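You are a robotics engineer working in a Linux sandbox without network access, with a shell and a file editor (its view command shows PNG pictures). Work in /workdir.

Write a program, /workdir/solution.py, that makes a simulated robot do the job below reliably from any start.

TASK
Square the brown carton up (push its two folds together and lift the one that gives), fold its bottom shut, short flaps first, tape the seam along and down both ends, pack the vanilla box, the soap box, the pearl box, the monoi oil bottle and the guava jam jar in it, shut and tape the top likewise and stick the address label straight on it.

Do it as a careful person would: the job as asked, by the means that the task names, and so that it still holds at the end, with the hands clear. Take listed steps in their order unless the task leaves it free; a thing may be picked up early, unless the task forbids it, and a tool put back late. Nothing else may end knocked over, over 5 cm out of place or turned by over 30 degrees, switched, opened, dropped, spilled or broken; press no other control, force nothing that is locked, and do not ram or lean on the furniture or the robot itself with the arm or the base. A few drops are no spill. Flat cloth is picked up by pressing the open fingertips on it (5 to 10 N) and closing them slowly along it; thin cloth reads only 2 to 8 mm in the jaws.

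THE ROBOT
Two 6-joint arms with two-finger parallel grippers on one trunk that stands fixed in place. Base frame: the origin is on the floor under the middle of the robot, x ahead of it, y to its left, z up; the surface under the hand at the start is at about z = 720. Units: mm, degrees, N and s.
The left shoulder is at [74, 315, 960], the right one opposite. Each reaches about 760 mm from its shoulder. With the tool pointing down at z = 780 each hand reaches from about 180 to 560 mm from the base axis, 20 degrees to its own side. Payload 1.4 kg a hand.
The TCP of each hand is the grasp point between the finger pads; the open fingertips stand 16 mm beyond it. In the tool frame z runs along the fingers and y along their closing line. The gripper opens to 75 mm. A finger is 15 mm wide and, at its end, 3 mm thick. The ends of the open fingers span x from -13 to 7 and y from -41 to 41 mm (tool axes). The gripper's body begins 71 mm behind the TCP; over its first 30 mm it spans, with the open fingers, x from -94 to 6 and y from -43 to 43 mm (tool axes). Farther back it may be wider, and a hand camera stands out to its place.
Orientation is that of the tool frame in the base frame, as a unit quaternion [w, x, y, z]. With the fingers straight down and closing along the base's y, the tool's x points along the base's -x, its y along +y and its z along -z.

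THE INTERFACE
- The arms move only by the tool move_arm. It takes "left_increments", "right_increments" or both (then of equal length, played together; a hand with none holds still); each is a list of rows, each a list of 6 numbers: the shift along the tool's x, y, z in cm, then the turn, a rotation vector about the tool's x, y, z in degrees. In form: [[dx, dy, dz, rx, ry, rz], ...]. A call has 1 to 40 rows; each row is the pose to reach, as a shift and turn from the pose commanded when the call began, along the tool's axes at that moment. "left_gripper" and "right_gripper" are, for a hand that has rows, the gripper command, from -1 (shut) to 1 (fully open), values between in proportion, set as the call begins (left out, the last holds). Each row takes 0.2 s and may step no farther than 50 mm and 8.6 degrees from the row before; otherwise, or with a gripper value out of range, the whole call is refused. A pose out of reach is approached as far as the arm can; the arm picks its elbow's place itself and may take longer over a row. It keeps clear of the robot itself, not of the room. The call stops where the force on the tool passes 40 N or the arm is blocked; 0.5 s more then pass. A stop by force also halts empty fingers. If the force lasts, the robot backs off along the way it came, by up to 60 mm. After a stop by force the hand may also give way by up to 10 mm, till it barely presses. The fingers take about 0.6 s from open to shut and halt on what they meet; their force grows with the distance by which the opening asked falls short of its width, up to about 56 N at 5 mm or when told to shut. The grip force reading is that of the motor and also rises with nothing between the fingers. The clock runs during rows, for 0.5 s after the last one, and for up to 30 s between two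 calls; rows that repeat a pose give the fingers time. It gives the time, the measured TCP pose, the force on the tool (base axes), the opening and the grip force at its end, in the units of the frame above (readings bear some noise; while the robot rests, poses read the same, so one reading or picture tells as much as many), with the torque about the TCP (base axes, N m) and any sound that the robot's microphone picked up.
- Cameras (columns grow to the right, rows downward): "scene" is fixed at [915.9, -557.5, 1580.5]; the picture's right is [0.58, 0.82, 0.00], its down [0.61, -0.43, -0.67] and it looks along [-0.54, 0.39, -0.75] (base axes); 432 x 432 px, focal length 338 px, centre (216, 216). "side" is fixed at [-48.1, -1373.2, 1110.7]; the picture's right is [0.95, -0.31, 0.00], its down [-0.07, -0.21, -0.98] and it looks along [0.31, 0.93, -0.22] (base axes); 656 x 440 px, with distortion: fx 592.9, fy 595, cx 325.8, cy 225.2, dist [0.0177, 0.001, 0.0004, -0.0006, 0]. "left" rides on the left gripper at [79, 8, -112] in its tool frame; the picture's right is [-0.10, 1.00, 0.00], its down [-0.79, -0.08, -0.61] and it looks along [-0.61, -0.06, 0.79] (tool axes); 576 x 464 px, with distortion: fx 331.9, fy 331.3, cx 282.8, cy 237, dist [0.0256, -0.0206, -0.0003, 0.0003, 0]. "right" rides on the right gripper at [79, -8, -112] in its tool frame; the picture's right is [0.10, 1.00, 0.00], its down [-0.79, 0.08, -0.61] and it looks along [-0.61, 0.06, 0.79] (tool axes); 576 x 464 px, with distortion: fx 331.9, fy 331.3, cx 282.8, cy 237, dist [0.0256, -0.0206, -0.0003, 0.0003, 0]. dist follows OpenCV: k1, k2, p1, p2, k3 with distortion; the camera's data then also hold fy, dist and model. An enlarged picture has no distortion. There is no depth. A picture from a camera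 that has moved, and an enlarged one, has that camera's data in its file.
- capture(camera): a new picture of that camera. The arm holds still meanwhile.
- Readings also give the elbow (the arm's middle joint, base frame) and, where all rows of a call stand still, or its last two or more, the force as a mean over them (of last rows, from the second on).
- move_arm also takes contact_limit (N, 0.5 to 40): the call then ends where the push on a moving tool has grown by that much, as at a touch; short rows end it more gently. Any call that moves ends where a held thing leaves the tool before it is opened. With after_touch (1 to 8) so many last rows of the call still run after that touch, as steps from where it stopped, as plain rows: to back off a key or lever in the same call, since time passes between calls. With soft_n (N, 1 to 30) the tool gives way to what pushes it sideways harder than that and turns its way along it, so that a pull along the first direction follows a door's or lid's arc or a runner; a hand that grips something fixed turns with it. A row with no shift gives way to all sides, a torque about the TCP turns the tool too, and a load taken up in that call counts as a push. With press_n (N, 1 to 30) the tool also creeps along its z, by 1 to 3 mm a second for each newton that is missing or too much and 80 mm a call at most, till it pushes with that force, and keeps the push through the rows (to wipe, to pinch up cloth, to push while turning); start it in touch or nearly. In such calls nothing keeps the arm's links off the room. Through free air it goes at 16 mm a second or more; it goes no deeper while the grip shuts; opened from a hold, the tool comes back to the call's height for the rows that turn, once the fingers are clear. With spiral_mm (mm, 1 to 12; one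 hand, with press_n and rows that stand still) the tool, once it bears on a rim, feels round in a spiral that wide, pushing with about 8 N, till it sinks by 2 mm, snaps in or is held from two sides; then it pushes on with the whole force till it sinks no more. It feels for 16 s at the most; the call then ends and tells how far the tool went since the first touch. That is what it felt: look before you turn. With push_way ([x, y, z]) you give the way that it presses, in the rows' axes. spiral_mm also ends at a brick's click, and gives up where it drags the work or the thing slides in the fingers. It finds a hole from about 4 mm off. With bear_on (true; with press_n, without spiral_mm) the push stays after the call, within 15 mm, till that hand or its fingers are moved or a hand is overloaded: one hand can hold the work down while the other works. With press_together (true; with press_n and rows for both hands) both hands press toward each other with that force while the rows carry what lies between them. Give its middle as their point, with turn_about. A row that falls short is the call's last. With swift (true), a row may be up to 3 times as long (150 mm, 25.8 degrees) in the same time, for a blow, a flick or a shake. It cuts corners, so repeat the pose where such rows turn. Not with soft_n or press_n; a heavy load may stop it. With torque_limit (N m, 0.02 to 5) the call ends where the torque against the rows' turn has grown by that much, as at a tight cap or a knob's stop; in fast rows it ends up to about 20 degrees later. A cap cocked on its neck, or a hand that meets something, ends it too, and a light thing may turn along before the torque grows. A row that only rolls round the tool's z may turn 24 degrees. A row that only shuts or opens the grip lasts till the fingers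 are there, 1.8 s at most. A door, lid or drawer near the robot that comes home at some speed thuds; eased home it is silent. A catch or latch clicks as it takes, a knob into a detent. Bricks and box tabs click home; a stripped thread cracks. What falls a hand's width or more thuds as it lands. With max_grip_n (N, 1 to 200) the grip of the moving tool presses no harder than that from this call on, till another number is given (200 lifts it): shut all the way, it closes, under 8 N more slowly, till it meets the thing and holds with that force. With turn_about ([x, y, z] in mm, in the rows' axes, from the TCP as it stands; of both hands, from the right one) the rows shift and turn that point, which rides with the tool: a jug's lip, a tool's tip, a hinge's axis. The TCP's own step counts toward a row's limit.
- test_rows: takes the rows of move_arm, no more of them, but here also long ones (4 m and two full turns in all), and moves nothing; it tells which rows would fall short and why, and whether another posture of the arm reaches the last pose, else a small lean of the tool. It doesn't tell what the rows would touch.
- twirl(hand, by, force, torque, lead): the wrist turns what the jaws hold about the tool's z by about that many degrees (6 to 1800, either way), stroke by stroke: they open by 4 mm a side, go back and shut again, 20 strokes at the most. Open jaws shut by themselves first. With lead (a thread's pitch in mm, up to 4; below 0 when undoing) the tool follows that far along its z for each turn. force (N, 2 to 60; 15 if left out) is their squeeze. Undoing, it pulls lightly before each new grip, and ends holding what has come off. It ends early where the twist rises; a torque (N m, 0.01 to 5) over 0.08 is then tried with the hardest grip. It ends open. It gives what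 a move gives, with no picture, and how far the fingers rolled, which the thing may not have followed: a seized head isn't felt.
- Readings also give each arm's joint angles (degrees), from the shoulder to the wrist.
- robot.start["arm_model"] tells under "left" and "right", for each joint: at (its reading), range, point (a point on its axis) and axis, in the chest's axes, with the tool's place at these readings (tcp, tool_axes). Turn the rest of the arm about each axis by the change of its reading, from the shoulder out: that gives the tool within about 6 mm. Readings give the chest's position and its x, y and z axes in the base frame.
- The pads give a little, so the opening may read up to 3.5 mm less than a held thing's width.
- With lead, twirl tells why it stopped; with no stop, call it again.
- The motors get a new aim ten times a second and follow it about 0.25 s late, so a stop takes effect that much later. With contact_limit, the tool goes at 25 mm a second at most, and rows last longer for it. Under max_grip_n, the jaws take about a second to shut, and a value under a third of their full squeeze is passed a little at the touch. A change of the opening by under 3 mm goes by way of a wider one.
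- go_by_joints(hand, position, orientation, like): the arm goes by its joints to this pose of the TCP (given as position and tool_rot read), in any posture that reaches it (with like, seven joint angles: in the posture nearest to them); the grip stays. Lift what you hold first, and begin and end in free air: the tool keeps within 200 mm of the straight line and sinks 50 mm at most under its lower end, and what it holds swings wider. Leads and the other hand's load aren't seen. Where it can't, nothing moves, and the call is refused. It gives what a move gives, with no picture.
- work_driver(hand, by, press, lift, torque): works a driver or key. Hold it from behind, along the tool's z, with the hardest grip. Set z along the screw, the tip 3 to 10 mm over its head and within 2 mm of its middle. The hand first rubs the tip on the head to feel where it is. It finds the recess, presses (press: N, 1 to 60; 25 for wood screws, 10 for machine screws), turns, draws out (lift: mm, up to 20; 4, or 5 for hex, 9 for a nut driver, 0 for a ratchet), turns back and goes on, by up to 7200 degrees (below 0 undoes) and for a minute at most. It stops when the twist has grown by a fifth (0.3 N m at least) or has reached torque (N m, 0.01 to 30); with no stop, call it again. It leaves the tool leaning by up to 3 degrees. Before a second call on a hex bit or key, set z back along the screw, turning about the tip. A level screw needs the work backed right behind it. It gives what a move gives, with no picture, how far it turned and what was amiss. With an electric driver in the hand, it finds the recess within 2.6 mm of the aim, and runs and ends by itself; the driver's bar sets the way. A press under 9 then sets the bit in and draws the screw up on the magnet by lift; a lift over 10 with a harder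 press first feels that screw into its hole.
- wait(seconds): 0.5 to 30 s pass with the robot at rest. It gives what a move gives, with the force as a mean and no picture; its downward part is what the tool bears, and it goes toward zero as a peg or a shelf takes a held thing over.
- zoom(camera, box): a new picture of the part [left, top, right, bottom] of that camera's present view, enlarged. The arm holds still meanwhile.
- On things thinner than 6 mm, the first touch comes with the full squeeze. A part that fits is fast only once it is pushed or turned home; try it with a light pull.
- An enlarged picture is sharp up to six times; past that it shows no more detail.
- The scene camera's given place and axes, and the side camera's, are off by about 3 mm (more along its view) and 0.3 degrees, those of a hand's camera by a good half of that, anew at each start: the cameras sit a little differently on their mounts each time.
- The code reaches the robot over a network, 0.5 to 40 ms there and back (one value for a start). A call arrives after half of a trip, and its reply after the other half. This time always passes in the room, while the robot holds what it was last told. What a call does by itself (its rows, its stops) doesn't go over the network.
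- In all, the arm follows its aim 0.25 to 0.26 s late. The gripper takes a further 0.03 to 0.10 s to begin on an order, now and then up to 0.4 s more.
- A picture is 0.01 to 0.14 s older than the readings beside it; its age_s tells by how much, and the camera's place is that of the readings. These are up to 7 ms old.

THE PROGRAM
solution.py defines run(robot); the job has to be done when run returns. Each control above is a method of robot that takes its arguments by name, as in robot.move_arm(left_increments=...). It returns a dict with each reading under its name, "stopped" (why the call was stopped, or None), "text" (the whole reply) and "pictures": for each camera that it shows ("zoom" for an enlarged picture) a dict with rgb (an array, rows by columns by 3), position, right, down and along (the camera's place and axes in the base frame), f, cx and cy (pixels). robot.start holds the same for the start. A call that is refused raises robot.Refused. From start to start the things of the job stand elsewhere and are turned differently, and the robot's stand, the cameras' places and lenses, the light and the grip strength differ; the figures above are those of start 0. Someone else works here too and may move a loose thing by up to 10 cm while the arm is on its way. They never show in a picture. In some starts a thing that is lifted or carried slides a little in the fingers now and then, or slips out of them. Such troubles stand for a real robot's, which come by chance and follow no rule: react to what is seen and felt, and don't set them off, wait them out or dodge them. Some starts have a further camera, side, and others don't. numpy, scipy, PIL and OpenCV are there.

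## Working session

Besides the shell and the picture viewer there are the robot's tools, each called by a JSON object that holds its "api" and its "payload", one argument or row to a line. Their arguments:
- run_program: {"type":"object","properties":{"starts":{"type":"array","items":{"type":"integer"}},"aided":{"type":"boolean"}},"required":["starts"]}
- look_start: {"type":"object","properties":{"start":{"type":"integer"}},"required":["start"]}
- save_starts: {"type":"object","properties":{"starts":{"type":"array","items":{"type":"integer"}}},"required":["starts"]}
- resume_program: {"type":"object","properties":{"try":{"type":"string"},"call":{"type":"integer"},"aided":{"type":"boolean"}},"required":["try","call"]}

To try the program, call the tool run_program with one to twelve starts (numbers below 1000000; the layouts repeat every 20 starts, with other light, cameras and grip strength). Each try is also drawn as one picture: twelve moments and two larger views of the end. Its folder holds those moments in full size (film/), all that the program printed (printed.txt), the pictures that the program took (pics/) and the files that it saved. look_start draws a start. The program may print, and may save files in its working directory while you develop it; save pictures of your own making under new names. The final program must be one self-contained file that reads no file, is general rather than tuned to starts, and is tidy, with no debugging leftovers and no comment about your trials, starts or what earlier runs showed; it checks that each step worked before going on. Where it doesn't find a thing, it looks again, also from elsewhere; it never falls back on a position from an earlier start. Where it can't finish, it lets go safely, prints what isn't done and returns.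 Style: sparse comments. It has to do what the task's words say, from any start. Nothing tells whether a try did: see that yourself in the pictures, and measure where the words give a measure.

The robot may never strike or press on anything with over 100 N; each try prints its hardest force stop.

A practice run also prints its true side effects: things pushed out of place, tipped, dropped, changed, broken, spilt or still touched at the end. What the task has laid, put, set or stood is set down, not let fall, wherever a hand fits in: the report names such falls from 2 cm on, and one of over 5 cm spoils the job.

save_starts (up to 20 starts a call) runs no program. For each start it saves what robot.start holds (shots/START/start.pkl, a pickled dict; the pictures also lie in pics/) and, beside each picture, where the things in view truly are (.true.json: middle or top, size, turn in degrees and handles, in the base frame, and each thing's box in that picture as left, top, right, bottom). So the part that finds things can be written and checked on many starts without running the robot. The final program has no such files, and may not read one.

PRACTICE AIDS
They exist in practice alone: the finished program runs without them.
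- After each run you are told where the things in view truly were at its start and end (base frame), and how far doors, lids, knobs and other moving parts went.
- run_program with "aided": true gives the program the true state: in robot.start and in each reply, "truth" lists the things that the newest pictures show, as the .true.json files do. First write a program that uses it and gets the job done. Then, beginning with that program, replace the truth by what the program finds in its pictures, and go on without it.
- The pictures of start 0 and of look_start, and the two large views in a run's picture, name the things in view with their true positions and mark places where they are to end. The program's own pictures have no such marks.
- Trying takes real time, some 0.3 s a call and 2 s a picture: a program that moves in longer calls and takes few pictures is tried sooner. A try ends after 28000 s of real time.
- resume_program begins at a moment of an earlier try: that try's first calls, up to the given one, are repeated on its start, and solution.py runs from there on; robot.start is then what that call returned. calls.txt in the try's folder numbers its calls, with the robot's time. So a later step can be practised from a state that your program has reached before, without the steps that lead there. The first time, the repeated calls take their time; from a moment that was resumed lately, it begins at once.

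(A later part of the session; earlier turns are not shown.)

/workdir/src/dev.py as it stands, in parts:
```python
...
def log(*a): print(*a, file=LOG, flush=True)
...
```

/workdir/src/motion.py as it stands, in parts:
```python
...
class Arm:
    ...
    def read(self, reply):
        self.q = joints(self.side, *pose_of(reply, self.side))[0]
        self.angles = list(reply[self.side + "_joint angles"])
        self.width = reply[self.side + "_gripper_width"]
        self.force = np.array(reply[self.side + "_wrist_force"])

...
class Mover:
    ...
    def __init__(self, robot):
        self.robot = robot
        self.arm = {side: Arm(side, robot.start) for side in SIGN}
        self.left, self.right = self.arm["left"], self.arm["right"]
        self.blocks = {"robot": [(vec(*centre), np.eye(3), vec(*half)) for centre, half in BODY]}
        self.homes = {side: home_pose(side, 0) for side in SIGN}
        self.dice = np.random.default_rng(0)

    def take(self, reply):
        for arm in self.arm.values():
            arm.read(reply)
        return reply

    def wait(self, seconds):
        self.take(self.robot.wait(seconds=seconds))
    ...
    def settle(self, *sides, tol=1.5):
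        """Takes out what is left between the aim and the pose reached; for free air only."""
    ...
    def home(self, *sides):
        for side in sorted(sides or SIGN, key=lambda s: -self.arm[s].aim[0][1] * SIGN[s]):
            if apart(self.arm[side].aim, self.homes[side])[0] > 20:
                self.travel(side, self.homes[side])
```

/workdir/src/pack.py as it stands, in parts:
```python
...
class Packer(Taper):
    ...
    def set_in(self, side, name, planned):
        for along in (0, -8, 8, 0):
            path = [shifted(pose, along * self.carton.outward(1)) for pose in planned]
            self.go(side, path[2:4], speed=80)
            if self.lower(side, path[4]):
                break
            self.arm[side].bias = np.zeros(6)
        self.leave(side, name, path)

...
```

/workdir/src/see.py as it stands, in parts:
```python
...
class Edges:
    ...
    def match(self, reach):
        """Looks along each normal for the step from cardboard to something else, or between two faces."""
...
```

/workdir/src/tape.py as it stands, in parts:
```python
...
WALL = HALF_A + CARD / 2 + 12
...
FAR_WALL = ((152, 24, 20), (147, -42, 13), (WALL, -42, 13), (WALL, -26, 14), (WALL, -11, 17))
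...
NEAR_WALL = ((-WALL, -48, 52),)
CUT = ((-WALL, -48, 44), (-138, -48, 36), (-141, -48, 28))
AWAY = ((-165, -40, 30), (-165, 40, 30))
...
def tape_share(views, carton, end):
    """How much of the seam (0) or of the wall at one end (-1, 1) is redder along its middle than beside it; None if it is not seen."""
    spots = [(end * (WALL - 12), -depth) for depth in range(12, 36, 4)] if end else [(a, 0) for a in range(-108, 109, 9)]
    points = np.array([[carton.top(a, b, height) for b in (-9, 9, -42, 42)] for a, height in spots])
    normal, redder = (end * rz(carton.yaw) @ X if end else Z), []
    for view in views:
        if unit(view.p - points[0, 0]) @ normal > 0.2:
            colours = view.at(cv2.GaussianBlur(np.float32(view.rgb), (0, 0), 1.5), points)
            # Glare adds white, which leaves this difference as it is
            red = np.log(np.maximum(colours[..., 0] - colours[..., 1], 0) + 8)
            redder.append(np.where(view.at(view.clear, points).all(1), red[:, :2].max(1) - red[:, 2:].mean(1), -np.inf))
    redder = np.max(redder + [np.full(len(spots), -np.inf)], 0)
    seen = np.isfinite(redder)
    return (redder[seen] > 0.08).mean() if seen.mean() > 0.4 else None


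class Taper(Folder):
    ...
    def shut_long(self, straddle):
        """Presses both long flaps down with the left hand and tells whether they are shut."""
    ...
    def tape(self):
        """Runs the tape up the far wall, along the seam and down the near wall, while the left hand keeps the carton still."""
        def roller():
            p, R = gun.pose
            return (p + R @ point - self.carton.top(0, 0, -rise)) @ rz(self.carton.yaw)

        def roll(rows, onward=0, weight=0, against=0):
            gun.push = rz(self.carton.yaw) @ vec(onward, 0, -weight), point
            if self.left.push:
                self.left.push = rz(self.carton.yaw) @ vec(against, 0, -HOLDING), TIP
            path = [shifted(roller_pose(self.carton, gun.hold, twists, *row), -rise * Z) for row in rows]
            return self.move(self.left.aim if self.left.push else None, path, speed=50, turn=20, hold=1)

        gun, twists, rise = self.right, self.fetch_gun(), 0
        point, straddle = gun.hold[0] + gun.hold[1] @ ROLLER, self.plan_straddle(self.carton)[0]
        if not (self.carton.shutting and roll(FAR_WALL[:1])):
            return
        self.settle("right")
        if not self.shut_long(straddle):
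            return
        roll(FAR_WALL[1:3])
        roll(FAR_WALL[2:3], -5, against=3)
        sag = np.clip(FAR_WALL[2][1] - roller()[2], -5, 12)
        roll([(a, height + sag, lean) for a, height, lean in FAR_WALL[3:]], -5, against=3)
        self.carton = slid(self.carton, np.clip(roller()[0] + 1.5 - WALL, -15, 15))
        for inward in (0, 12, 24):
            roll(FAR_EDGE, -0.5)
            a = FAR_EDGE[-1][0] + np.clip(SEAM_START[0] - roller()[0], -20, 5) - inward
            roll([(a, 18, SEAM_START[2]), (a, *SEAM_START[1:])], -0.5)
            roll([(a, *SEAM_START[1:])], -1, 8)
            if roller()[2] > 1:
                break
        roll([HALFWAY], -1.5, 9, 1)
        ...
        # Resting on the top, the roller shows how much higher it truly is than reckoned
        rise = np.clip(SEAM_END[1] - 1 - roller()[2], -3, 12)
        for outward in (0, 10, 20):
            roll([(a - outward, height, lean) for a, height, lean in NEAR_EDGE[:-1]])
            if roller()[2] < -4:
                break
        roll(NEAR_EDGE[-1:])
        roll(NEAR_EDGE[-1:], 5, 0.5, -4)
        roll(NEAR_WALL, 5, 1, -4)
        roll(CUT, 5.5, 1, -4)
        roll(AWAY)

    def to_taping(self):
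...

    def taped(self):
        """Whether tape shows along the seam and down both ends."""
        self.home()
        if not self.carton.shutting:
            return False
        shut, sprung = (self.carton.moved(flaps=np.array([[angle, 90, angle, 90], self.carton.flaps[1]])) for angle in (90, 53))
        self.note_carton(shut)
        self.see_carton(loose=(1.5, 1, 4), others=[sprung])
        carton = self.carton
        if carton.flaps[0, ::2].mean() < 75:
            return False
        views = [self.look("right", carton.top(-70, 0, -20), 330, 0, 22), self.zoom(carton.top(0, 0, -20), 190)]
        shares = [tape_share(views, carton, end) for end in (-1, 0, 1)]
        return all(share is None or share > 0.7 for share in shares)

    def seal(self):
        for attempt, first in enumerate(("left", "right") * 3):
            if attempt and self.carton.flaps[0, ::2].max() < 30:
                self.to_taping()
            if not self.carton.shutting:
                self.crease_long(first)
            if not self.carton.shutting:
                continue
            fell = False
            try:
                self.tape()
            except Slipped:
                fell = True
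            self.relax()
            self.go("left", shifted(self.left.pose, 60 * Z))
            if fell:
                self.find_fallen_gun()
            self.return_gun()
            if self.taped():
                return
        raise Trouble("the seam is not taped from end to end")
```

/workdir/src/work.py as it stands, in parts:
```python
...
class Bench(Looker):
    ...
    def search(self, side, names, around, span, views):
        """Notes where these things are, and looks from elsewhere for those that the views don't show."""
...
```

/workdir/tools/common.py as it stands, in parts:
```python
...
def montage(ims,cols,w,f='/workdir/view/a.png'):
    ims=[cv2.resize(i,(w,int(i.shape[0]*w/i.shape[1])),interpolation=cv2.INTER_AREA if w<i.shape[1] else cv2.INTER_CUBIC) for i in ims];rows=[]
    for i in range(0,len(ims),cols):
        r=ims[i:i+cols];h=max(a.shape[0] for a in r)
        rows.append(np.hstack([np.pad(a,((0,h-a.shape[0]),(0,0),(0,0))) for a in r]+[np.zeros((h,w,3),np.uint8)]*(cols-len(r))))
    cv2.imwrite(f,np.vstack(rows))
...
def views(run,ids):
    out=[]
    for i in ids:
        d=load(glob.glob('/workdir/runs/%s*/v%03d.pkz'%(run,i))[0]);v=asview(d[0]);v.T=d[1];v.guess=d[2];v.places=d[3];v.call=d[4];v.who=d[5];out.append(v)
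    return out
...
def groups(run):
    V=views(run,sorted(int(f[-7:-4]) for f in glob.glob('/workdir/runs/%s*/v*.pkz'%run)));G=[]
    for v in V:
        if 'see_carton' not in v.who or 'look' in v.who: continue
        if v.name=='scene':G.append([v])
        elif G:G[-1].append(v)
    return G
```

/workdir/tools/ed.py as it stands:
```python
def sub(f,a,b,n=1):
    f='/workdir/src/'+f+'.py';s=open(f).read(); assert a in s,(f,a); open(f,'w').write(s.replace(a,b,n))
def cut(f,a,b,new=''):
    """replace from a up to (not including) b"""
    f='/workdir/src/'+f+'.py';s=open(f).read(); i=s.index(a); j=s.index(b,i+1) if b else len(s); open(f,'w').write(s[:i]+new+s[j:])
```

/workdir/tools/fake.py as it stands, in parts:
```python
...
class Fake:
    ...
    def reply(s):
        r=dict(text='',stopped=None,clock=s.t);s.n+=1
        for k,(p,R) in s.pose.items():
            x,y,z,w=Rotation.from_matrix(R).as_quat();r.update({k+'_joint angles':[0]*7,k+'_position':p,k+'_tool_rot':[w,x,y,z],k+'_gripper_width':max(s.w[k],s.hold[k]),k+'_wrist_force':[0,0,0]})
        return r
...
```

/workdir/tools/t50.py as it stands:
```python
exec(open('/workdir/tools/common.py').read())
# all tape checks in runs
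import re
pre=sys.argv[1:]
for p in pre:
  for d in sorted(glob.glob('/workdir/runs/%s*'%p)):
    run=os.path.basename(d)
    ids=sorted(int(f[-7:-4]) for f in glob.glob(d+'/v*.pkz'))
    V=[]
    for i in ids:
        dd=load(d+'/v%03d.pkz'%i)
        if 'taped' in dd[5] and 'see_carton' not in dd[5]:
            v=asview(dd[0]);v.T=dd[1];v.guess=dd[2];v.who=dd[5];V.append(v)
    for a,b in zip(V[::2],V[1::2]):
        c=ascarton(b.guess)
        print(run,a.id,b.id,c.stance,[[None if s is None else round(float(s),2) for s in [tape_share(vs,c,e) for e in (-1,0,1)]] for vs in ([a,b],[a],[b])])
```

View /workdir/view/a.png

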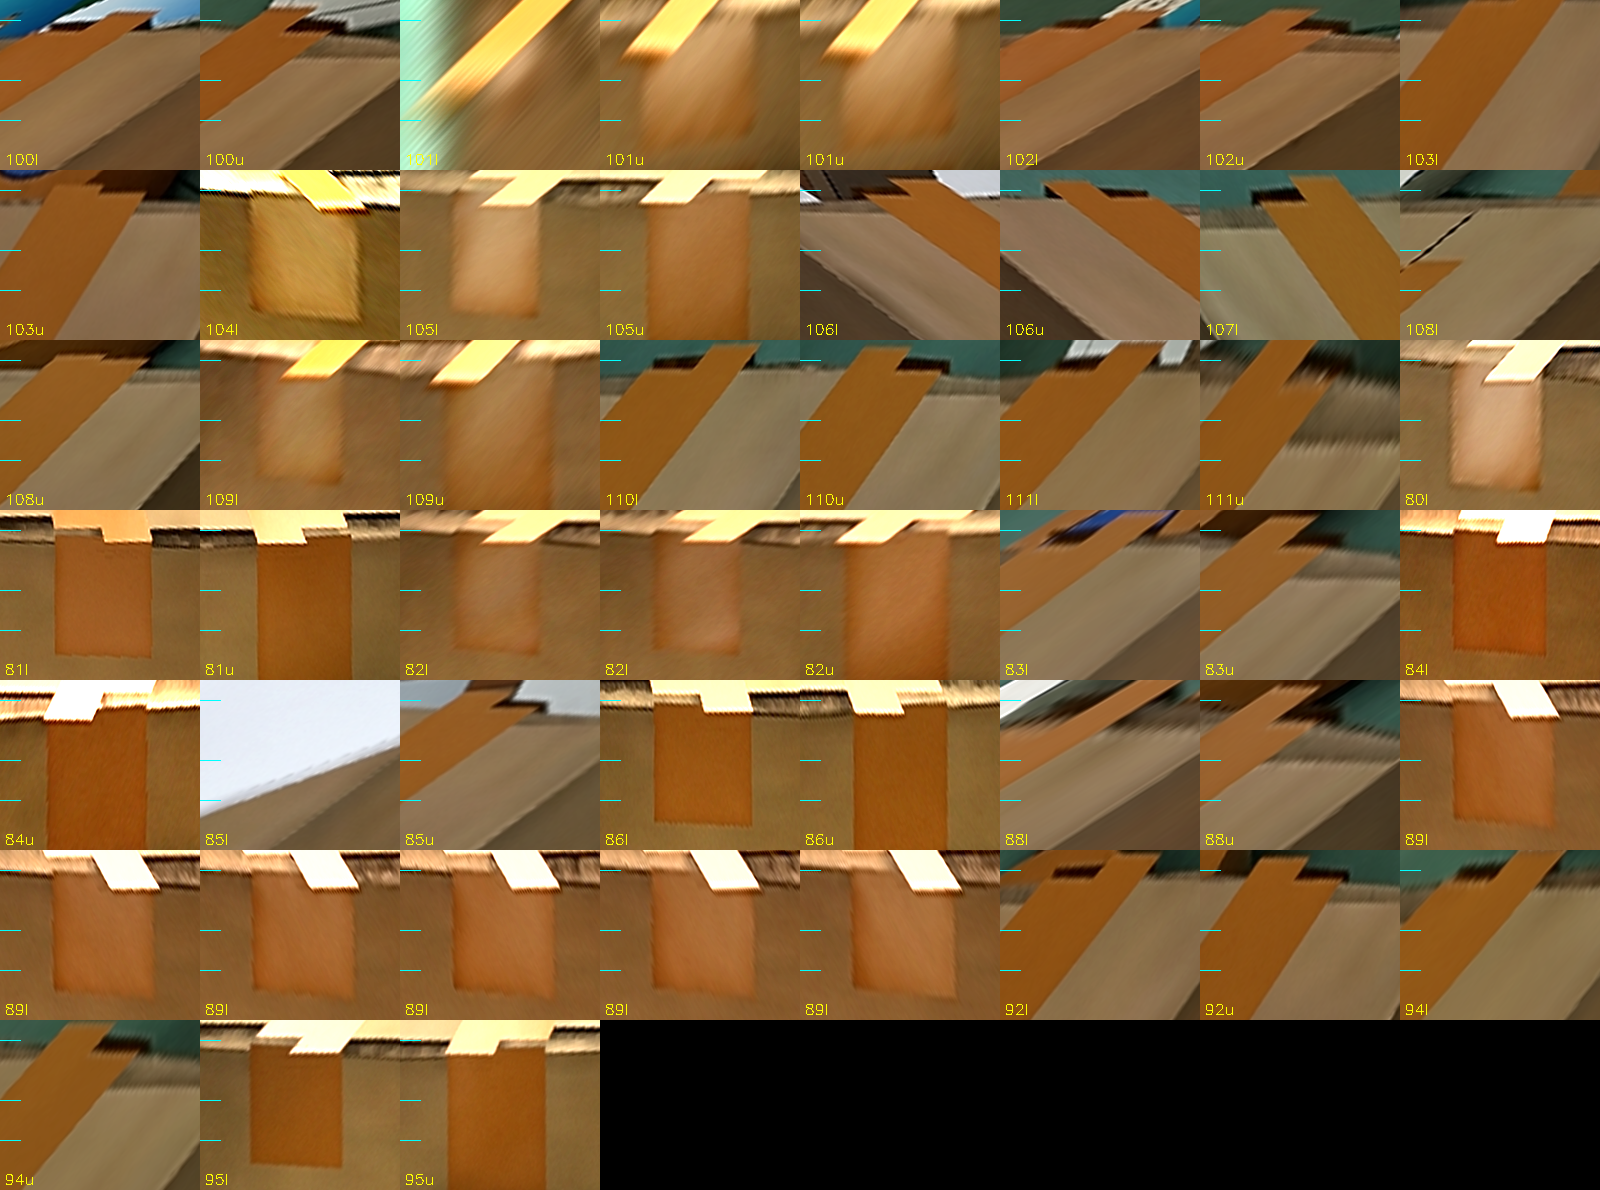

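```bash
cd /workdir && cat > tools/t65.py <<'E'
import re,glob,sys
for p in sys.argv[1:]:
  for f in sorted(glob.glob('runs/%s*/log.txt'%p)):
    rows=[];h='';out=[]
    for x in open(f):
        if 'heard' in x: h+=''.join(w[0] for w in re.search(r'heard: ([a-z, ]+)',x).group(1).split(', '))
        elif 'tape/shut_long' in x: rows=[];h=''
        elif 'tape/roll' in x: rows.append(h or '.'); h=''
        elif re.match(r'm\d+ t\d+ seal l',x) and rows: out.append(' '.join(rows)); rows=[]
    print('%-4s'%f[14:-8],'  |  '.join(out))
E
python3 tools/t65.py 077 078 079 | cut -c1-170; python3 tools/t50.py 079_start108; grep -B9 -A3 "snap, rip'" runs/079_start108/log.txt | cut -c1-170; cat > tools/t66.py <<'E'
exec(open('/workdir/tools/common.py').read())
V=views(sys.argv[1],list(map(int,sys.argv[2:])))
montage([v.rgb[:,:,::-1] for v in V],min(len(V),3),560)
E
python3 tools/t66.py 079_start108 67 68
```

```text
35   . r r . r . r rrrr r . . . . r r s .  |  .
61   . r r . . r r rrr r r . . . r r s .
62   . r r . . r r rrrr r r . . . r . rs .  |  . r r . . r r rrr r r . . . r r s .
63   . r . . . r r rrr r . . . . . . r . rs .  |  .  |  . r r . . r r rrrr r r . . . r rsr s .
67   . r r . . r r rrr r r . . . r r s .  |  . r r . . r r rrr r . . . . r r s .
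70   . r r . . r r rrr r . . . . r r s .  |  . r r . . r . . r . . . r rrr r . . . . r r s .
71   . r r . . r r rrr r r . . . r r s .  |  . r r . . r r rrr r . . . . r r s .
73   . r r . . r r rrr r . . . . r r s .  |  . r r . . r r rrrr r . . . . r . rs .
80   r . r . . r r rrr r . . . . r r s .
81   . r r . r . r rrrr r . . . . r r s .  |  . r r . . r r rrr r . . . . r r s .
82   . r r . . r r rrrr r r . . . r r s .  |  . r r . . r r rrr r . . . . r r rs .  |  r . r . r . r rrr r r . . . r r srs .
83   . r r . . r r rrrr r r . . . r r s .  |  . r r . . r r rrrr r r . . . r r s .
84   . r r . . r r rrr r . . . . r r s .  |  . r r . . r r rrrr r . . . . r . srs .
85   . r r . . r r rrr r . . . . r r s .  |  r . r . . r r rrr r r . . . r r s .
86   r . r . . r r rrr r . . . r . r s .  |  . r r . . r r rrrr r . . . . r . rs .
88   . r r . . r r rrr r . . . . . r r rs .  |  . r r . . r r rrr r r . . . r r s .
89   . r r . . r r rrr r r . . . r r s .  |  . r r . . r . . r . . . r rrr rr . . . . r r s .  |  . r r . . r r rrr r r . . . r r s .  |  . r r . . r r rrr r . . . . r r 
92   . r r . . r r rrr r r . . . r r s .  |  . r r . . r r rrr r r . . . r r s .
94   . r r . . r r rrr r r . . . r r s .  |  . r r . . r r rrr r r . . . r r srsrsrs .
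95   r r r . . r r rrrr r . . . . r r rs .  |  . r r . . r r rrr r r . . . r r s .
100  . r r . . r r rrr r . . . . r r s .  |  . r r . . r r rrrr r . . . . r r s .
101  . r r . . r . . . . . r r rrr r . . . . r r s .  |  . r r . . r r rrr r . . . . r . srs .  |  . r r . . r r rrr r . . . . r r s .
102  . r r . . r r rrrr r . . . . r r s .  |  . r r . r . r rrr r . . . . r r s .
103  r . r . . r r rrr r r . . . r r rs .  |  .  |  . r r . . r r rrrr r r . . . r r s .
104  r . r . . r r rrrr r . . . . r r s .  |  .  |  . . . . . . . . . . . . . . . . .
105  . r r . . r r rrr r . . . . r r rs .  |  r . r . . r r rrr r . . . . r r s .
106  . r r . . r r rrr r . . . . r . rs .  |  . r r . . r r rrr r r . . . r r s .
107  . r r . r . r rrrr r . . . . r r s .
108  .  |  . r . . . sr r rrr r . . . . r . rs .  |  . r r . . r r rrr r . . . . r r s .
109  . r r . r . r rrrr r r . . . r r s .  |  . r r . . r r rrr r . . . . r r srsrsrsr .
110  . r r . . r r rrr r r . . . r r s .  |  . r r . . r r rrr r r . . . r r s .
111  . r r . . r r rrr r . . . . r r s .  |  . r r . . r r rrr r . . . . r r s .
079_start108 67 68 legs [[1.0, 0.96, None], [1.0, 1.0, None], [None, 0.96, None]]
079_start108 125 126 upright [[1.0, 1.0, None], [1.0, 1.0, None], [None, 1.0, None]]
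m261 t520 tape/shut_long l e-5,7,-15 F1,-3,6 T[153,5,25 b0] R[152,2,23] bbf=77 fbf=67
m262 t521 tape/shut_long l e-8,9,-17 F1,-2,9 T[154,5,26 b0] R[152,2,23] bbf=90 fbf=84 lbf=90
m263 t522 tape/shut_long l e-5,4,-8 F1,-2,11 L83 T[154,5,26 b0] R[152,1,23] fbf=88
m264 t525 tape/roll l e-5,4,-8 F0,-2,12 L83 r e4,2,-9 F4,-2,-3 w21 T[142,7,-49 b0] R[140,2,-51] 
  ! 526.3 ['heard: rip']
m265 t526 tape/roll l e0,6,-8 F-1,1,10 L84 r e1,4,-7 F4,0,-5 w21 T[140,11,-45 b-1] R[129,6,-49] brow=443,-98,865,174,90
m266 t528 tape/roll l e0,5,-7 F-2,1,11 L85 r e-1,3,-7 F7,-2,-3 w21 T[139,11,-8 b-1] R[122,6,-11] brow=438,-98,867,174,90 fbf=90
m267 t530 tape/roll l e-4,4,-9 F0,0,11 L83 r e3,0,-5 F2,-1,-4 w21 T[100,5,17 b0] R[112,1,13] brow=449,-98,861,174,90
m268 t531 tape/roll l e-4,4,-9 F0,1,9 L83 r e2,1,-1 F2,-1,-2 w21 T[100,4,14 b0] R[110,1,10] 
  ! 532.8 ['heard: snap, rip']
m269 t532 tape/roll l e-4,4,-9 F-1,0,9 L83 r e1,0,-4 F2,-2,5 w21 T[98,4,12 b0] R[106,-1,6] 
  ! 534.0 ['heard: rip']
m270 t534 tape/roll l e-3,4,-9 F0,0,11 L83 r e1,0,-5 F3,0,4 w21 T[62,4,12 b0] R[68,-1,5] 
```

View /workdir/view/a.png

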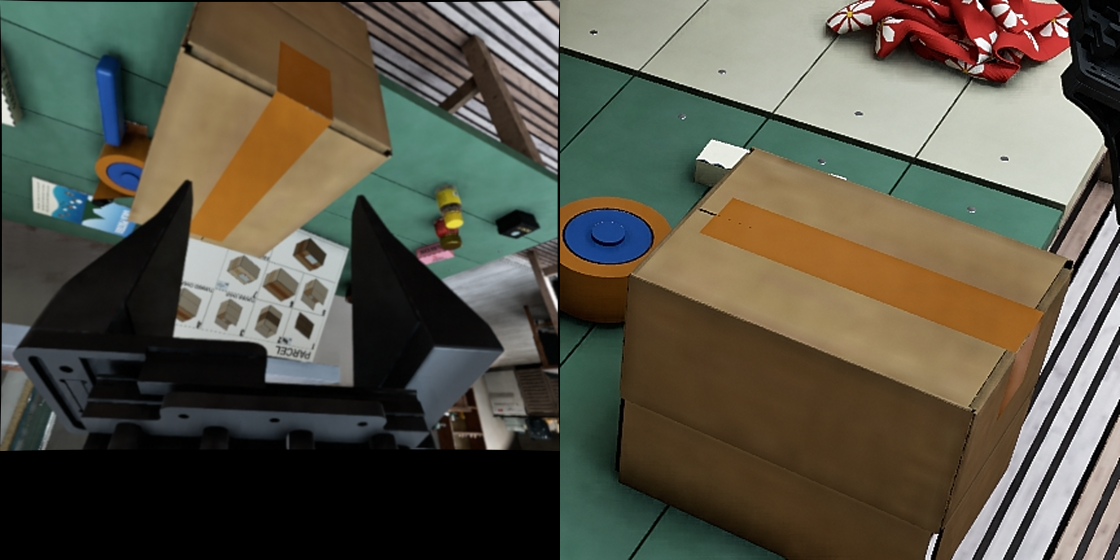

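```bash
cd /workdir && python3 - <<'E'
exec(open('tools/ed.py').read())
sub('tape','for depth in range(12, 36, 4)] if end else [(a, 0) for a in range(-108, 109, 9)]','for depth in range(12, 48, 4)] if end else [(a, 0) for a in range(-108, 109, 9)]')
E
python3 tools/t50.py 076 077 078 079 | awk '{print $1,$2,$4,$5,$6,$7}' | grep -v "\[\[1.0, 1.0, \(1.0\|None\)\]"; python3 tools/t50.py 077_start63; grep -A9 "tape/shut_long" runs/077_start63/log.txt | sed -n '5,16p' | cut -c1-170
```

```text
079_start101 110 upright [[0.44, 1.0, None],
079_start108 67 legs [[1.0, 0.96, None],
077_start63 55 56 legs [[1.0, 1.0, None], [1.0, 1.0, None], [None, 1.0, None]]
077_start63 126 127 upright [[1.0, 1.0, None], [1.0, 1.0, None], [1.0, 1.0, None]]
m204 t388 tape/shut_long l e-4,-1,-5 F1,-2,6 T[151,6,28 b-8] R[153,1,31] bbf=71 fbf=70
m205 t389 tape/shut_long l e-8,-1,-6 F1,-1,9 T[151,5,28 b-8] R[153,1,31] bbf=85 fbf=84
m206 t390 tape/shut_long l e-6,-3,-1 F-2,0,13 L94 T[151,5,28 b-8] R[153,1,31] bbf=90 fbf=90
m207 t393 tape/roll l e-5,-3,-1 F0,0,15 L94 r e1,1,3 F3,-1,-4 w21 T[142,7,-42 b-8] R[141,3,-39] 
  ! 394.3 ['heard: rip']
m208 t394 tape/roll l e2,-1,-1 F-2,2,12 L90 r e-3,2,7 F0,1,-6 w21 T[140,5,-37 b-8] R[135,5,-35] brow=455,-52,862,180,90
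m209 t395 tape/roll l e2,0,0 F-1,2,14 L90 r e1,1,0 F7,-1,-4 w21 T[141,4,-18 b-8] R[134,3,-16] 
m210 t398 tape/roll l e-1,-3,-1 F0,1,14 L96 r e0,0,0 F1,-1,-4 w21 T[115,2,18 b-1] R[113,2,19] 
m211 t399 tape/roll l e-1,-3,-1 F0,1,14 L96 r e0,0,3 F3,-2,-3 w21 T[114,3,13 b-1] R[111,2,14] 
  ! 400.6 ['heard: rip']
m212 t400 tape/roll l e-1,-3,-1 F-1,1,14 L96 r e0,0,0 F2,-1,5 w21 T[112,3,12 b-1] R[110,1,11] 
  ! 401.8 ['heard: rip']
```

```bash
cd /workdir && cat > tools/t67.py <<'E'
import re,glob,sys
for p in sys.argv[1:]:
  for f in sorted(glob.glob('runs/%s*/log.txt'%p)):
    rows=[];h='';n=0
    for x in open(f):
        if re.match(r'== \d+ seal',x): n+=1
        if 'heard' in x: h+=''.join(w[0] for w in re.search(r'heard: ([a-z, ]+)',x).group(1).split(', '))
        elif 'tape/shut_long' in x: rows=[];h=''
        elif 'tape/roll' in x:
            m=re.search(r' r e(\S+) F(\S+).*T\[(\S+) .*R\[(\S+)\]',x)
            if m: F,T,R=[g.split(',') for g in m.groups()[1:]]; rows.append('F%2s T%3s,%3s R%3s %-2s'%(F[0],T[0],T[2],R[0],h))
            h=''
        elif re.match(r'm\d+ t\d+ seal l',x) and len(rows)>6: print('%-4s'%f[14:-8],'BT'[n-1],'|'.join(rows[k] for k in (1,2,3,5))); rows=[]
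E
python3 tools/t67.py 078 079 | sort -k2,2 -s
```

```text
80   B F 5 T140,-49 R128   |F 6 T139,-14 R127 r |F 2 T111, 14 R108   |F 1 T114, 12 R111 r 
81   B F 8 T140,-43 R128 r |F 7 T141,-12 R128 r |F 3 T111, 18 R108   |F 2 T116, 12 R111   
82   B F 7 T138,-48 R132 r |F 8 T139,-13 R133 r |F 2 T110, 13 R110   |F 1 T116, 13 R112 r 
82   B F 5 T139,-48 R133 r |F 9 T140,-12 R132 r |F 3 T114, 14 R112   |F 0 T115, 12 R111 r 
83   B F 4 T141,-52 R133 r |F 8 T140,-14 R132 r |F 2 T114, 13 R114   |F 3 T113, 13 R113 r 
84   B F 7 T137,-50 R133 r |F 8 T139, -9 R134 r |F 1 T110, 13 R111   |F 1 T114, 12 R111 r 
85   B F 1 T138,-53 R129 r |F 8 T140,-13 R130 r |F 3 T111, 12 R111   |F 2 T116, 12 R112 r 
86   B F 7 T138,-49 R131   |F 7 T140,-12 R132 r |F 0 T111, 15 R110   |F 1 T115, 12 R113 r 
88   B F 4 T139,-46 R135 r |F 8 T140,-10 R132 r |F 4 T110, 14 R113   |F 3 T114, 12 R114 r 
89   B F10 T140,-51 R133 r |F 7 T141,-14 R132 r |F 2 T116, 15 R112   |F 3 T115, 12 R110 r 
89   B F 9 T139,-42 R128 r |F 8 T140, -3 R129 r |F 2 T110, 19 R111   |F 2 T109, 13 R107 r 
89   B F 1 T142,-46 R130 r |F 8 T141,-13 R132 r |F 2 T115, 13 R112   |F 1 T116, 12 R111 r 
89   B F 7 T141,-51 R133 r |F 6 T141,-15 R133 r |F 2 T117, 13 R116   |F 3 T112, 13 R110 r 
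89   B F 7 T140,-51 R134 r |F 8 T140,-12 R134 r |F 1 T111, 13 R110   |F 3 T113, 12 R109 r 
89   B F11 T141,-46 R129 r |F 4 T140,-16 R129 r |F 0 T115, 17 R111   |F 4 T119, 13 R112 r 
92   B F 4 T140,-53 R130 r |F 8 T139,-13 R131 r |F 2 T116, 13 R114   |F 2 T114, 12 R112 r 
94   B F 7 T140,-50 R136 r |F 8 T141,-14 R131 r |F 3 T116, 13 R113   |F 3 T115, 12 R110 r 
95   B F 5 T140,-40 R132 r |F 7 T138,-10 R133 r |F 3 T106, 20 R106   |F 0 T109, 13 R108 r 
81   T F 9 T141,-54 R131 r |F 8 T139,-11 R130 r |F 3 T106, 12 R106   |F 2 T112, 12 R111 r 
82   T F 6 T141,-50 R133   |F 8 T142,-10 R134 r |F 3 T116, 14 R111   |F 1 T120, 12 R112   
83   T F 7 T142,-50 R134 r |F 8 T140,-12 R134 r |F 3 T120, 13 R114   |F 0 T120, 12 R113 r 
84   T F 6 T140,-52 R133 r |F 9 T142, -9 R132 r |F 3 T108, 14 R107   |F 1 T111, 12 R110 r 
85   T F 7 T138,-54 R132   |F 8 T141,-12 R132 r |F 2 T116, 11 R116   |F-1 T116, 13 R111 r 
86   T F 7 T141,-40 R134 r |F 9 T142,-14 R135 r |F 2 T106, 15 R103   |F-1 T112, 12 R107 r 
88   T F 7 T142,-57 R133 r |F 9 T142,-14 R133 r |F 3 T124, 12 R118   |F 2 T118, 12 R110 r 
92   T F 8 T140,-51 R132 r |F 8 T142,-10 R133 r |F 3 T116, 12 R111   |F 2 T120, 12 R113 r 
94   T F 7 T142,-51 R133 r |F 8 T143,-13 R134 r |F 2 T117, 11 R112   |F 4 T120, 11 R114 r 
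95   T F12 T143,-50 R136 r |F 8 T144,-11 R136 r |F 3 T116, 12 R112   |F-2 T116, 12 R111 r 
100  B F 8 T139,-48 R134 r |F10 T138,-11 R134 r |F 2 T111, 14 R112   |F 2 T113, 12 R110 r 
101  B F 5 T140,-37 R128 r |F 7 T139, -2 R128 r |F 4 T108, 23 R110   |F 1 T106, 13 R105 r 
102  B F 8 T137,-46 R130 r |F 7 T139, -7 R131 r |F 3 T114, 17 R114   |F 3 T111, 12 R110 r 
103  B F 6 T139,-52 R134   |F 7 T139,-14 R133 r |F 3 T116, 13 R114   |F 2 T116, 13 R112 r 
104  B F10 T140,-45 R128   |F 7 T139,-14 R128 r |F 2 T108, 17 R108   |F 0 T111, 13 R108 r 
105  B F 8 T140,-49 R130 r |F 8 T138, -9 R131 r |F 3 T115, 15 R114   |F 3 T111, 12 R110 r 
106  B F 7 T140,-53 R133 r |F 8 T139, -9 R130 r |F 2 T114, 12 R114   |F 4 T113, 12 R112 r 
107  B F 2 T138,-46 R134 r |F 8 T140, -9 R135 r |F 2 T115, 19 R112   |F 0 T110, 12 R109   
108  B F 4 T140,-45 R129 r |F 7 T139, -8 R122   |F 2 T100, 17 R112   |F 2 T 98, 12 R106 sr
109  B F 7 T142,-44 R135 r |F 8 T140, -7 R133 r |F 3 T113, 17 R110   |F 3 T114, 12 R110   
110  B F 6 T139,-51 R132 r |F 5 T140, -9 R133 r |F 3 T116, 16 R115   |F 4 T115, 12 R112 r 
111  B F 7 T141,-43 R130 r |F 7 T140,-12 R130 r |F 4 T115, 17 R113   |F 2 T113, 13 R108 r 
100  T F 6 T141,-52 R131 r |F 8 T142, -7 R131 r |F 2 T113, 14 R111   |F 0 T115, 12 R111 r 
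101  T F 6 T137,-48 R134 r |F 6 T139,-10 R133 r |F 3 T107, 12 R109   |F 0 T114, 12 R112 r 
101  T F 5 T135,-50 R131 r |F 5 T136,-10 R130 r |F 3 T109, 13 R111   |F 3 T110, 12 R111 r 
102  T F 5 T141,-42 R136 r |F 9 T142, -8 R137 r |F 0 T113, 14 R110   |F 0 T115, 12 R110   
103  T F 3 T139,-52 R131 r |F 7 T139,-14 R132 r |F 3 T116, 13 R115   |F 2 T114, 12 R113 r 
104  T F-2 T139,-31 R133   |F 7 T139,-10 R133   |F 5 T132, 35 R130   |F 3 T128, 31 R124   
105  T F 4 T140,-47 R130   |F 8 T139,-11 R130 r |F 5 T111, 12 R112   |F 4 T114, 12 R112 r 
106  T F 7 T140,-50 R136 r |F10 T141,-10 R137 r |F-1 T119, 13 R116   |F 2 T114, 12 R110 r 
108  T F 8 T141,-45 R133 r |F12 T141, -8 R132 r |F 4 T107, 14 R107   |F-1 T109, 12 R106 r 
109  T F 8 T142,-46 R133 r |F 8 T141, -9 R133 r |F 3 T111, 13 R109   |F 0 T121, 11 R114 r 
110  T F 9 T139,-50 R133 r |F 8 T139,-15 R132 r |F 2 T112, 12 R110   |F 3 T120, 12 R114 r 
111  T F 4 T139,-45 R131 r |F 8 T140, -9 R131 r |F 2 T109, 15 R110   |F 1 T112, 12 R111 r 
```

```bash
cd /workdir && python3 - <<'E'
exec(open('tools/ed.py').read())
sub('motion','''        self.dice = np.random.default_rng(0)

    def take(self, reply):
        for arm in self.arm.values():
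            arm.read(reply)
''','''        self.dice = np.random.default_rng(0)
        self.heard = ""

    def take(self, reply):
        for arm in self.arm.values():
            arm.read(reply)
        self.heard += "".join(re.findall(r"heard:(.*)", reply["text"]))
''')
sub('tape','np.clip(roller()[0] + 1.5 - WALL, -15, 15)','np.clip(roller()[0] + 1.5 - WALL, -1, 15)')
sub('tape','''"""Runs the tape up the far wall, along the seam and down the near wall, while the left hand keeps the carton still."""''',
'''"""Runs the tape up the far wall, along the seam and down the near wall, while the left hand keeps the carton still.

        Tells whether the tape was heard to run, and in one piece.
        """''')
sub('tape','''        if not (self.carton.shutting and roll(FAR_WALL[:1])):
            return
        self.settle("right")
        if not self.shut_long(straddle):
            return
''','''        if not (self.carton.shutting and roll(FAR_WALL[:1])):
            return False
        self.settle("right")
        if not self.shut_long(straddle):
            return False
        self.heard = ""
''')
sub('tape','''        roll(NEAR_WALL, 5, 1, -4)
        roll(CUT, 5.5, 1, -4)
        roll(AWAY)
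''','''        roll(NEAR_WALL, 5.7, 1, -4)
        roll(NEAR_WALL, 7, 1, -4)
        whole = "rip" in self.heard and "snap" not in self.heard
        roll(CUT, 5.5, 1, -4)
        roll(AWAY)
        return whole
''')
sub('tape','''    def taped(self):
        """Whether tape shows along the seam and down both ends."""
        self.home()
        if not self.carton.shutting:
            return False
''','''    def taped(self):
        """The least share that shows tape, of the seam and of both ends."""
        self.home()
        if not self.carton.shutting:
            return 0
''')
sub('tape','''        if carton.flaps[0, ::2].mean() < 75:
            return False
''','''        if carton.flaps[0, ::2].mean() < 75:
            return 0
''')
sub('tape','''        return all(share is None or share > 0.7 for share in shares)
''','''        return min(1 if share is None else share for share in shares)
''')
sub('tape','''        for attempt, first in enumerate(("left", "right") * 3):''','''        strips = 0
        for attempt, first in enumerate(("left", "right") * 4):''')
sub('tape','''            fell = False
            try:
                self.tape()
''','''            fell = False
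            try:
                strips += self.tape()
''')
sub('tape','''            if self.taped():
                return
''','''            if self.taped() > (0.7 if strips > 1 else 0.98) and strips:
                return
''')
E
sed -n '/def seal/,$p' src/tape.py; cat src/exp.py; sed -n '/def to_label/,/def give_up/p' src/pack.py
```

```text
    def seal(self):
        strips = 0
        for attempt, first in enumerate(("left", "right") * 4):
            if attempt and self.carton.flaps[0, ::2].max() < 30:
                self.to_taping()
            if not self.carton.shutting:
                self.crease_long(first)
            if not self.carton.shutting:
                continue
            fell = False
            try:
                strips += self.tape()
            except Slipped:
                fell = True
            self.relax()
            self.go("left", shifted(self.left.pose, 60 * Z))
            if fell:
                self.find_fallen_gun()
            self.return_gun()
            if self.taped() > (0.7 if strips > 1 else 0.98) and strips:
                return
        raise Trouble("the seam is not taped from end to end")
def run(robot):
    log(time.strftime('%H:%M:%S'))
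    g=play(Packer,robot,STEPS)
    def to_label(self):
        self.note_carton(self.carton.facing(0))
        if self.plan_label(self.carton)[1] < 5:
            self.turn_carton(SLIDE, lambda carton: [self.plan_label(carton.moved(flaps=self.carton.flaps))[1] + 3],
                             self.edge_range(430, 110), (40, 0, 80, -40, 120), (-15, -5, -25, 5))
            self.carton.flaps[:] = 90
            self.see_carton(loose=(1, 1, 1))

    def take_label(self):
        for _ in range(4):
            turn, roll = self.plan_label(self.carton)[0]
            self.arrive({"left": hover(label_grasp(self.places["label"], turn, roll))}, 34)
            if self.see_thing("left", "label"):
                break
        place = self.places["label"]
        self.go("left", label_grasp(place, turn, roll, -15, 4), speed=80)
        self.settle("left")
        self.go("left", label_grasp(place, turn, roll), speed=40)
        if np.linalg.norm(self.left.force) < 12:
            self.settle("left")
        self.grip("left", 0, 30)
        self.go("left", [label_grasp(place, turn, roll, *at) for at in ((9, 16), (2, 41), (-18, 120))], speed=35)
        self.left.held = beads((0, 0, 10), vec(80, 0, -67) @ down(0, 60) @ rz(roll), 30)
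        return turn, roll

    def lay_label(self, turn, roll):
        """Lays the label on a long flap; the right hand holds it there while the left draws out of the glue."""
        self.approach(lambda: ({"left": label_pose(self.carton, turn, roll, *LAYING[0])}, None), None, loose=(1, 1, 1))
        carton = self.carton
        self.go("left", label_pose(carton, turn, roll, *LAYING[1]))
        self.settle("left")
        self.go("left", [label_pose(carton, turn, roll, *at) for at in LAYING[2:]], speed=30, hold=1)
        self.left.held = NOTHING
        dab = self.plan_dab(carton, turn, roll)[0]
        self.travel("right", dab_pose(carton, *dab, 45, b=-20), 0)
        self.go("right", [dab_pose(carton, *dab, 35), dab_pose(carton, *dab, 12)], speed=80)
        self.settle("right")
        self.right.push = -8 * Z, TIP
        self.go("right", dab_pose(carton, *dab, 0), speed=30, hold=2)
        self.grip("left", 10)
        self.go("left", [label_pose(carton, turn, roll, *at) for at in LEAVING], speed=20)
        self.go("left", shifted(self.left.aim, rz(carton.yaw) @ vec(-10, 60, 50)))
        self.home("left")
        self.relax()
        self.go("right", dab_pose(carton, *dab, 70))
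        self.home("right")

    def press_label(self, place):
        def pose(option, height, along):
            return dab_pose(self.carton, *option, height, a + along, b)

        a, b, _ = (place - self.carton.place) * [1, 1, 0] @ rz(self.carton.yaw)
        option = self.choose(lambda *option: self.room({"right": [pose(option, height, along) for height in (0, 45) for along in (-48, 48)]}, alone=True),
                             (90, 60, 30), (36,), (60, 30, 90))[0]
        self.travel("right", pose(option, 45, 48), 0)
        for along in np.linspace(48, -48, 6):
            self.go("right", pose(option, 12, along), speed=80)
            self.right.push = -6 * Z, TIP
            self.go("right", pose(option, 0, along), speed=30, hold=2)
            self.relax()
            self.go("right", pose(option, 15, along))
        self.go("right", pose(option, 70, -48))
        self.home()

    def label(self):
        for _ in range(4):
            self.lay_label(*self.take_label())
            middle = self.carton.top(0, LABEL_B, 0)
            views = [self.zoom(middle, 170), self.look("left", middle, 300, 0, -10)]
            self.home()
            place, quality = find(views, "label", (*middle[:2], self.carton.yaw), (60, 60, 180), middle[2] - 75)
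            if quality > FOUND:
                self.press_label(place)
                if abs(wrap(place[2] - self.carton.yaw, 90)) > 10:
                    raise Trouble("the label is askew")
                return
        raise Trouble("the label is not on the carton")

    def give_up(self):
```

```bash
cd /workdir && awk '$2 ~ /^t7(3[5-9]|4|5[0-5])/ || /^== /' runs/079_start111/log.txt | grep -v "== ck" | cut -c1-170; grep -n "guav" runs/079_start111/log.txt | cut -c1-200 | sed -n '1,40p' | grep -v find | head -14; grep -n "mono" runs/079_start103/log.txt | grep -v find | sed 's/\(m[0-9]* t[0-9]* [a-z_/]*\).*\(mono=[^ ]*\).*/\1 \2/' | cut -c1-100 | awk -F, '{ if ($NF != last) print; last=$NF }' | head
```

```text
== 0 survey
== 1 square
== 2 stand_up
== 3 fold_short
== 4 to_taping
== 5 seal
== 6 turn_over
== 7 pack_all
m423 t735 set_in/lower l e-1,1,25 F-3,1,19 w38  guav=437,68,786,115,4 soap=485,85,743,-32,7
m424 t738 stow/set_in l e-2,-1,5 F-2,1,5 w38  guav=431,70,784,115,5 soap=484,86,745,-32,11 vani=401,149,740,147,0
m425 t738 lower/settle l e1,-1,5 F-4,1,3 w38  soap=485,85,743,-31,6
m426 t739 lower/settle l e0,0,4 F0,0,11 w38  soap=484,86,745,-31,12
m427 t741 set_in/lower l e0,0,24 F-3,-1,18 w38  
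m428 t743 stow/set_in l e1,0,12 F-1,0,5 w38  guav=447,60,792,116,7 soap=487,85,741,-31,0
m429 t744 lower/settle l e1,-1,11 F-2,1,8 w38  
m430 t745 lower/settle l e-10,5,-3 F-2,2,4 w38  guav=443,62,780,117,32 pear=480,9,745,-31,0 soap=490,87,741,-34,0
m431 t746 set_in/lower l e-9,5,0 F-4,2,13 w38  guav=446,60,764,116,39 pear=485,7,745,-34,0
m433 t750 set_in/leave l e7,-6,-20 F-3,2,-2  guav=421,74,746,51,96 mono=392,42,762,-17,0
== 8 to_short
m434 t752 arrive/travel l e-1,1,-3 F3,-1,1  
m437 t753 bring/drag l e-2,1,-1 F1,0,1  
m438 t754 drag/settle l e-1,0,-1 F-1,0,-1  
m439 t755 bring/drag l e1,-1,1 F0,-1,1  
== 9 fold_short
== 10 to_taping
== 11 seal
== 12 to_label
== 13 label
3:m1 t1 home/travel l e1,-1,0 F1,0,-1  addr=602,300,795,-75,0 brow=377,29,722,-94,0 bbf=0 fbf=0 i=0 lbf=0 ltf=0 rbf=0 rw=2 guav=286,310,753,147,0 mono=431,461,759,40,0 pear=507,386,737,-12,0 soap=467,
420:m412 t722 take_good/pick l e-1,1,0 F0,0,-3 w38  guav=292,310,795,147,1
421:m413 t723 take_good/pick l e-3,1,0 F0,0,-3 w38  guav=290,310,854,147,1
423:m414 t726 arrive/travel l e-1,-1,-1 F-1,1,-2 w38  guav=455,56,974,114,13
427:m419 t730 pack/stow l e0,0,-1 F-2,0,-1 w38  guav=452,60,904,114,9
428:m420 t732 stow/set_in l e2,1,8 F-1,0,6 w38  guav=439,68,787,115,1 soap=486,84,742,-34,3
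431:m423 t735 set_in/lower l e-1,1,25 F-3,1,19 w38  guav=437,68,786,115,4 soap=485,85,743,-32,7
432:m424 t738 stow/set_in l e-2,-1,5 F-2,1,5 w38  guav=431,70,784,115,5 soap=484,86,745,-32,11 vani=401,149,740,147,0
436:m428 t743 stow/set_in l e1,0,12 F-1,0,5 w38  guav=447,60,792,116,7 soap=487,85,741,-31,0
438:m430 t745 lower/settle l e-10,5,-3 F-2,2,4 w38  guav=443,62,780,117,32 pear=480,9,745,-31,0 soap=490,87,741,-34,0
439:m431 t746 set_in/lower l e-9,5,0 F-4,2,13 w38  guav=446,60,764,116,39 pear=485,7,745,-34,0
441:m433 t750 set_in/leave l e7,-6,-20 F-3,2,-2  guav=421,74,746,51,96 mono=392,42,762,-17,0
453:m441 t762 bring/drag l e5,1,-3 F-2,2,-2  brow=312,1,778,92,90 guav=395,4,746,-7,96 mono=353,11,763,-74,0 pear=373,-87,745,-90,0 soap=444,-47,741,-91,0 vani=446,62,740,90,0
493:m481 t864 bring/drag l e-2,1,-2 F-2,3,-2  brow=342,-92,778,142,90 guav=392,-27,746,43,96 mono=361,-55,763,-24,0 pear=448,-102,745,-41,0 soap=463,-23,741,-42,0 vani=382,49,740,140,0
406:m396 t692 take_good/pick mono=543,202,843,-173,2
408:m397 t696 arrive/travel mono=500,-15,982,135,24
411:m401 t699 stow/settle mono=503,-13,979,134,23
412:m402 t699 stow/settle mono=496,-15,966,134,22
413:m403 t701 pack/stow mono=489,-10,907,134,16
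414:m404 t704 stow/set_in mono=447,5,785,133,7
416:m406 t705 lower/settle mono=443,9,772,133,8
417:m407 t707 set_in/lower mono=447,6,764,133,7
418:m409 t711 set_in/leave mono=444,5,763,133,0
499:m483 t872 arrive/travel mono=519,-289,782,-127,63
```

```bash
cd /workdir && sed -i 's/for along in (0, -8, 8, 0):/for along in (0, -10, -19, -27):/' src/pack.py && sed -n '474,512p' runs/079_start103/log.txt | sed 's/ \(guav\|pear\|soap\|vani\)=[^ ]*//g' | cut -c1-175
```

```text
m461 t797 fold_short/press r e4,6,7 F-2,1,3  ltf=140
m463 t811 fold_short/press r e-3,-1,-8 F2,1,1  ltf=115
m464 t813 fold_short l e1,-1,-4 F2,-1,-1 r e0,1,-5 F0,0,-1  ltf=85 rtf=90
  SAW v96 94/94 upright [466.4   2.4 -87.1] w88 -1,85,0,92 90,90,90,90 off 1 
== ck10 call 467 t813 cpu 6 08:32:46
== 10 to_taping
  choose to_taping/bring ['480', '-110', '0'] 12
  choose bring/step_toward ['1', '0', '0'] 4
  choose plan/plan_drag ['left', '2', '0', '45', '50'] 16
m468 t845 home/travel r e1,1,-1 F2,-1,2  
m469 t847 arrive/travel l e3,1,6 F-4,2,-2  
  SAW v98 54/54/60 upright [466.9   2.2 -87.3] w88 -1,66,86,94 90,90,90,90 off 1 
m472 t853 bring/drag l e14,2,3 F6,0,0  btf=4
m473 t853 drag/settle l e4,1,6 F4,1,1  brow=358,-26,777,104,90 mono=399,-3,762,123,0
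m474 t854 drag/settle l e6,0,7 F-1,2,1  
m475 t855 bring/drag l e13,-2,38 F0,7,16  btf=1
  grip left 3.3
m477 t863 bring/drag l e10,1,41 F0,6,11  brow=467,-260,777,175,90 mono=464,-215,762,-163,0
m478 t864 bring/drag l e10,1,42 F-2,5,14  
m480 t867 bring/drag l e-10,13,-14 F0,2,-2  btf=-1
  SAW v100 18/76 upright [ 471.6 -174.3   -5.3] w88 -1,76,85,94 90,90,90,90 off 65 
== ck11 call 482 t867 cpu 31 08:34:35
== 11 seal
  choose plan/plan_flaps ['0', '0', '0'] 47
  choose plan/plan_flaps ['0', '0', '0'] 105
m483 t872 arrive/travel l e7,21,-3 F-6,9,-1  brow=478,-318,811,170,91 btf=-22 mono=519,-289,782,-127,63
m485 t874 arrive/travel l e8,18,-4 F-6,8,-1  brow=476,-322,810,169,91 mono=518,-295,781,-120,66
m486 t876 arrive/travel r e-4,-7,1 F-2,-3,3  ftf=1
m490 t885 arrive/travel l e0,0,-3 F3,-2,1  brow=462,-306,777,162,90 btf=-7 mono=475,-280,741,-124,90
m492 t888 home/travel l e1,0,-1 F2,1,1  
m493 t891 arrive/travel r e0,0,0 F-2,0,0  brow=457,-281,777,156,90 mono=472,-254,741,-129,90
m495 t893 home/travel r e1,-2,2 F0,1,-1  
m497 t903 arrive/travel l e-1,0,1 F0,0,1  
m499 t907 home/travel l e1,-1,-1 F1,0,2  
m500 t909 arrive/travel r e-2,2,-1 F-1,0,-2  
m502 t911 home/travel r e-1,0,0 F0,1,1  
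  SAW v109 5/45/43/18/52/64/11/65/84 upright [ 487.8 -201.9  -23.5] w88 1,82,-9,88 90,90,90,90 off 100 
  choose plan/plan_flaps ['12', '0', '0'] 30
  choose plan/plan_flaps ['0', '0', '0'] 107
```

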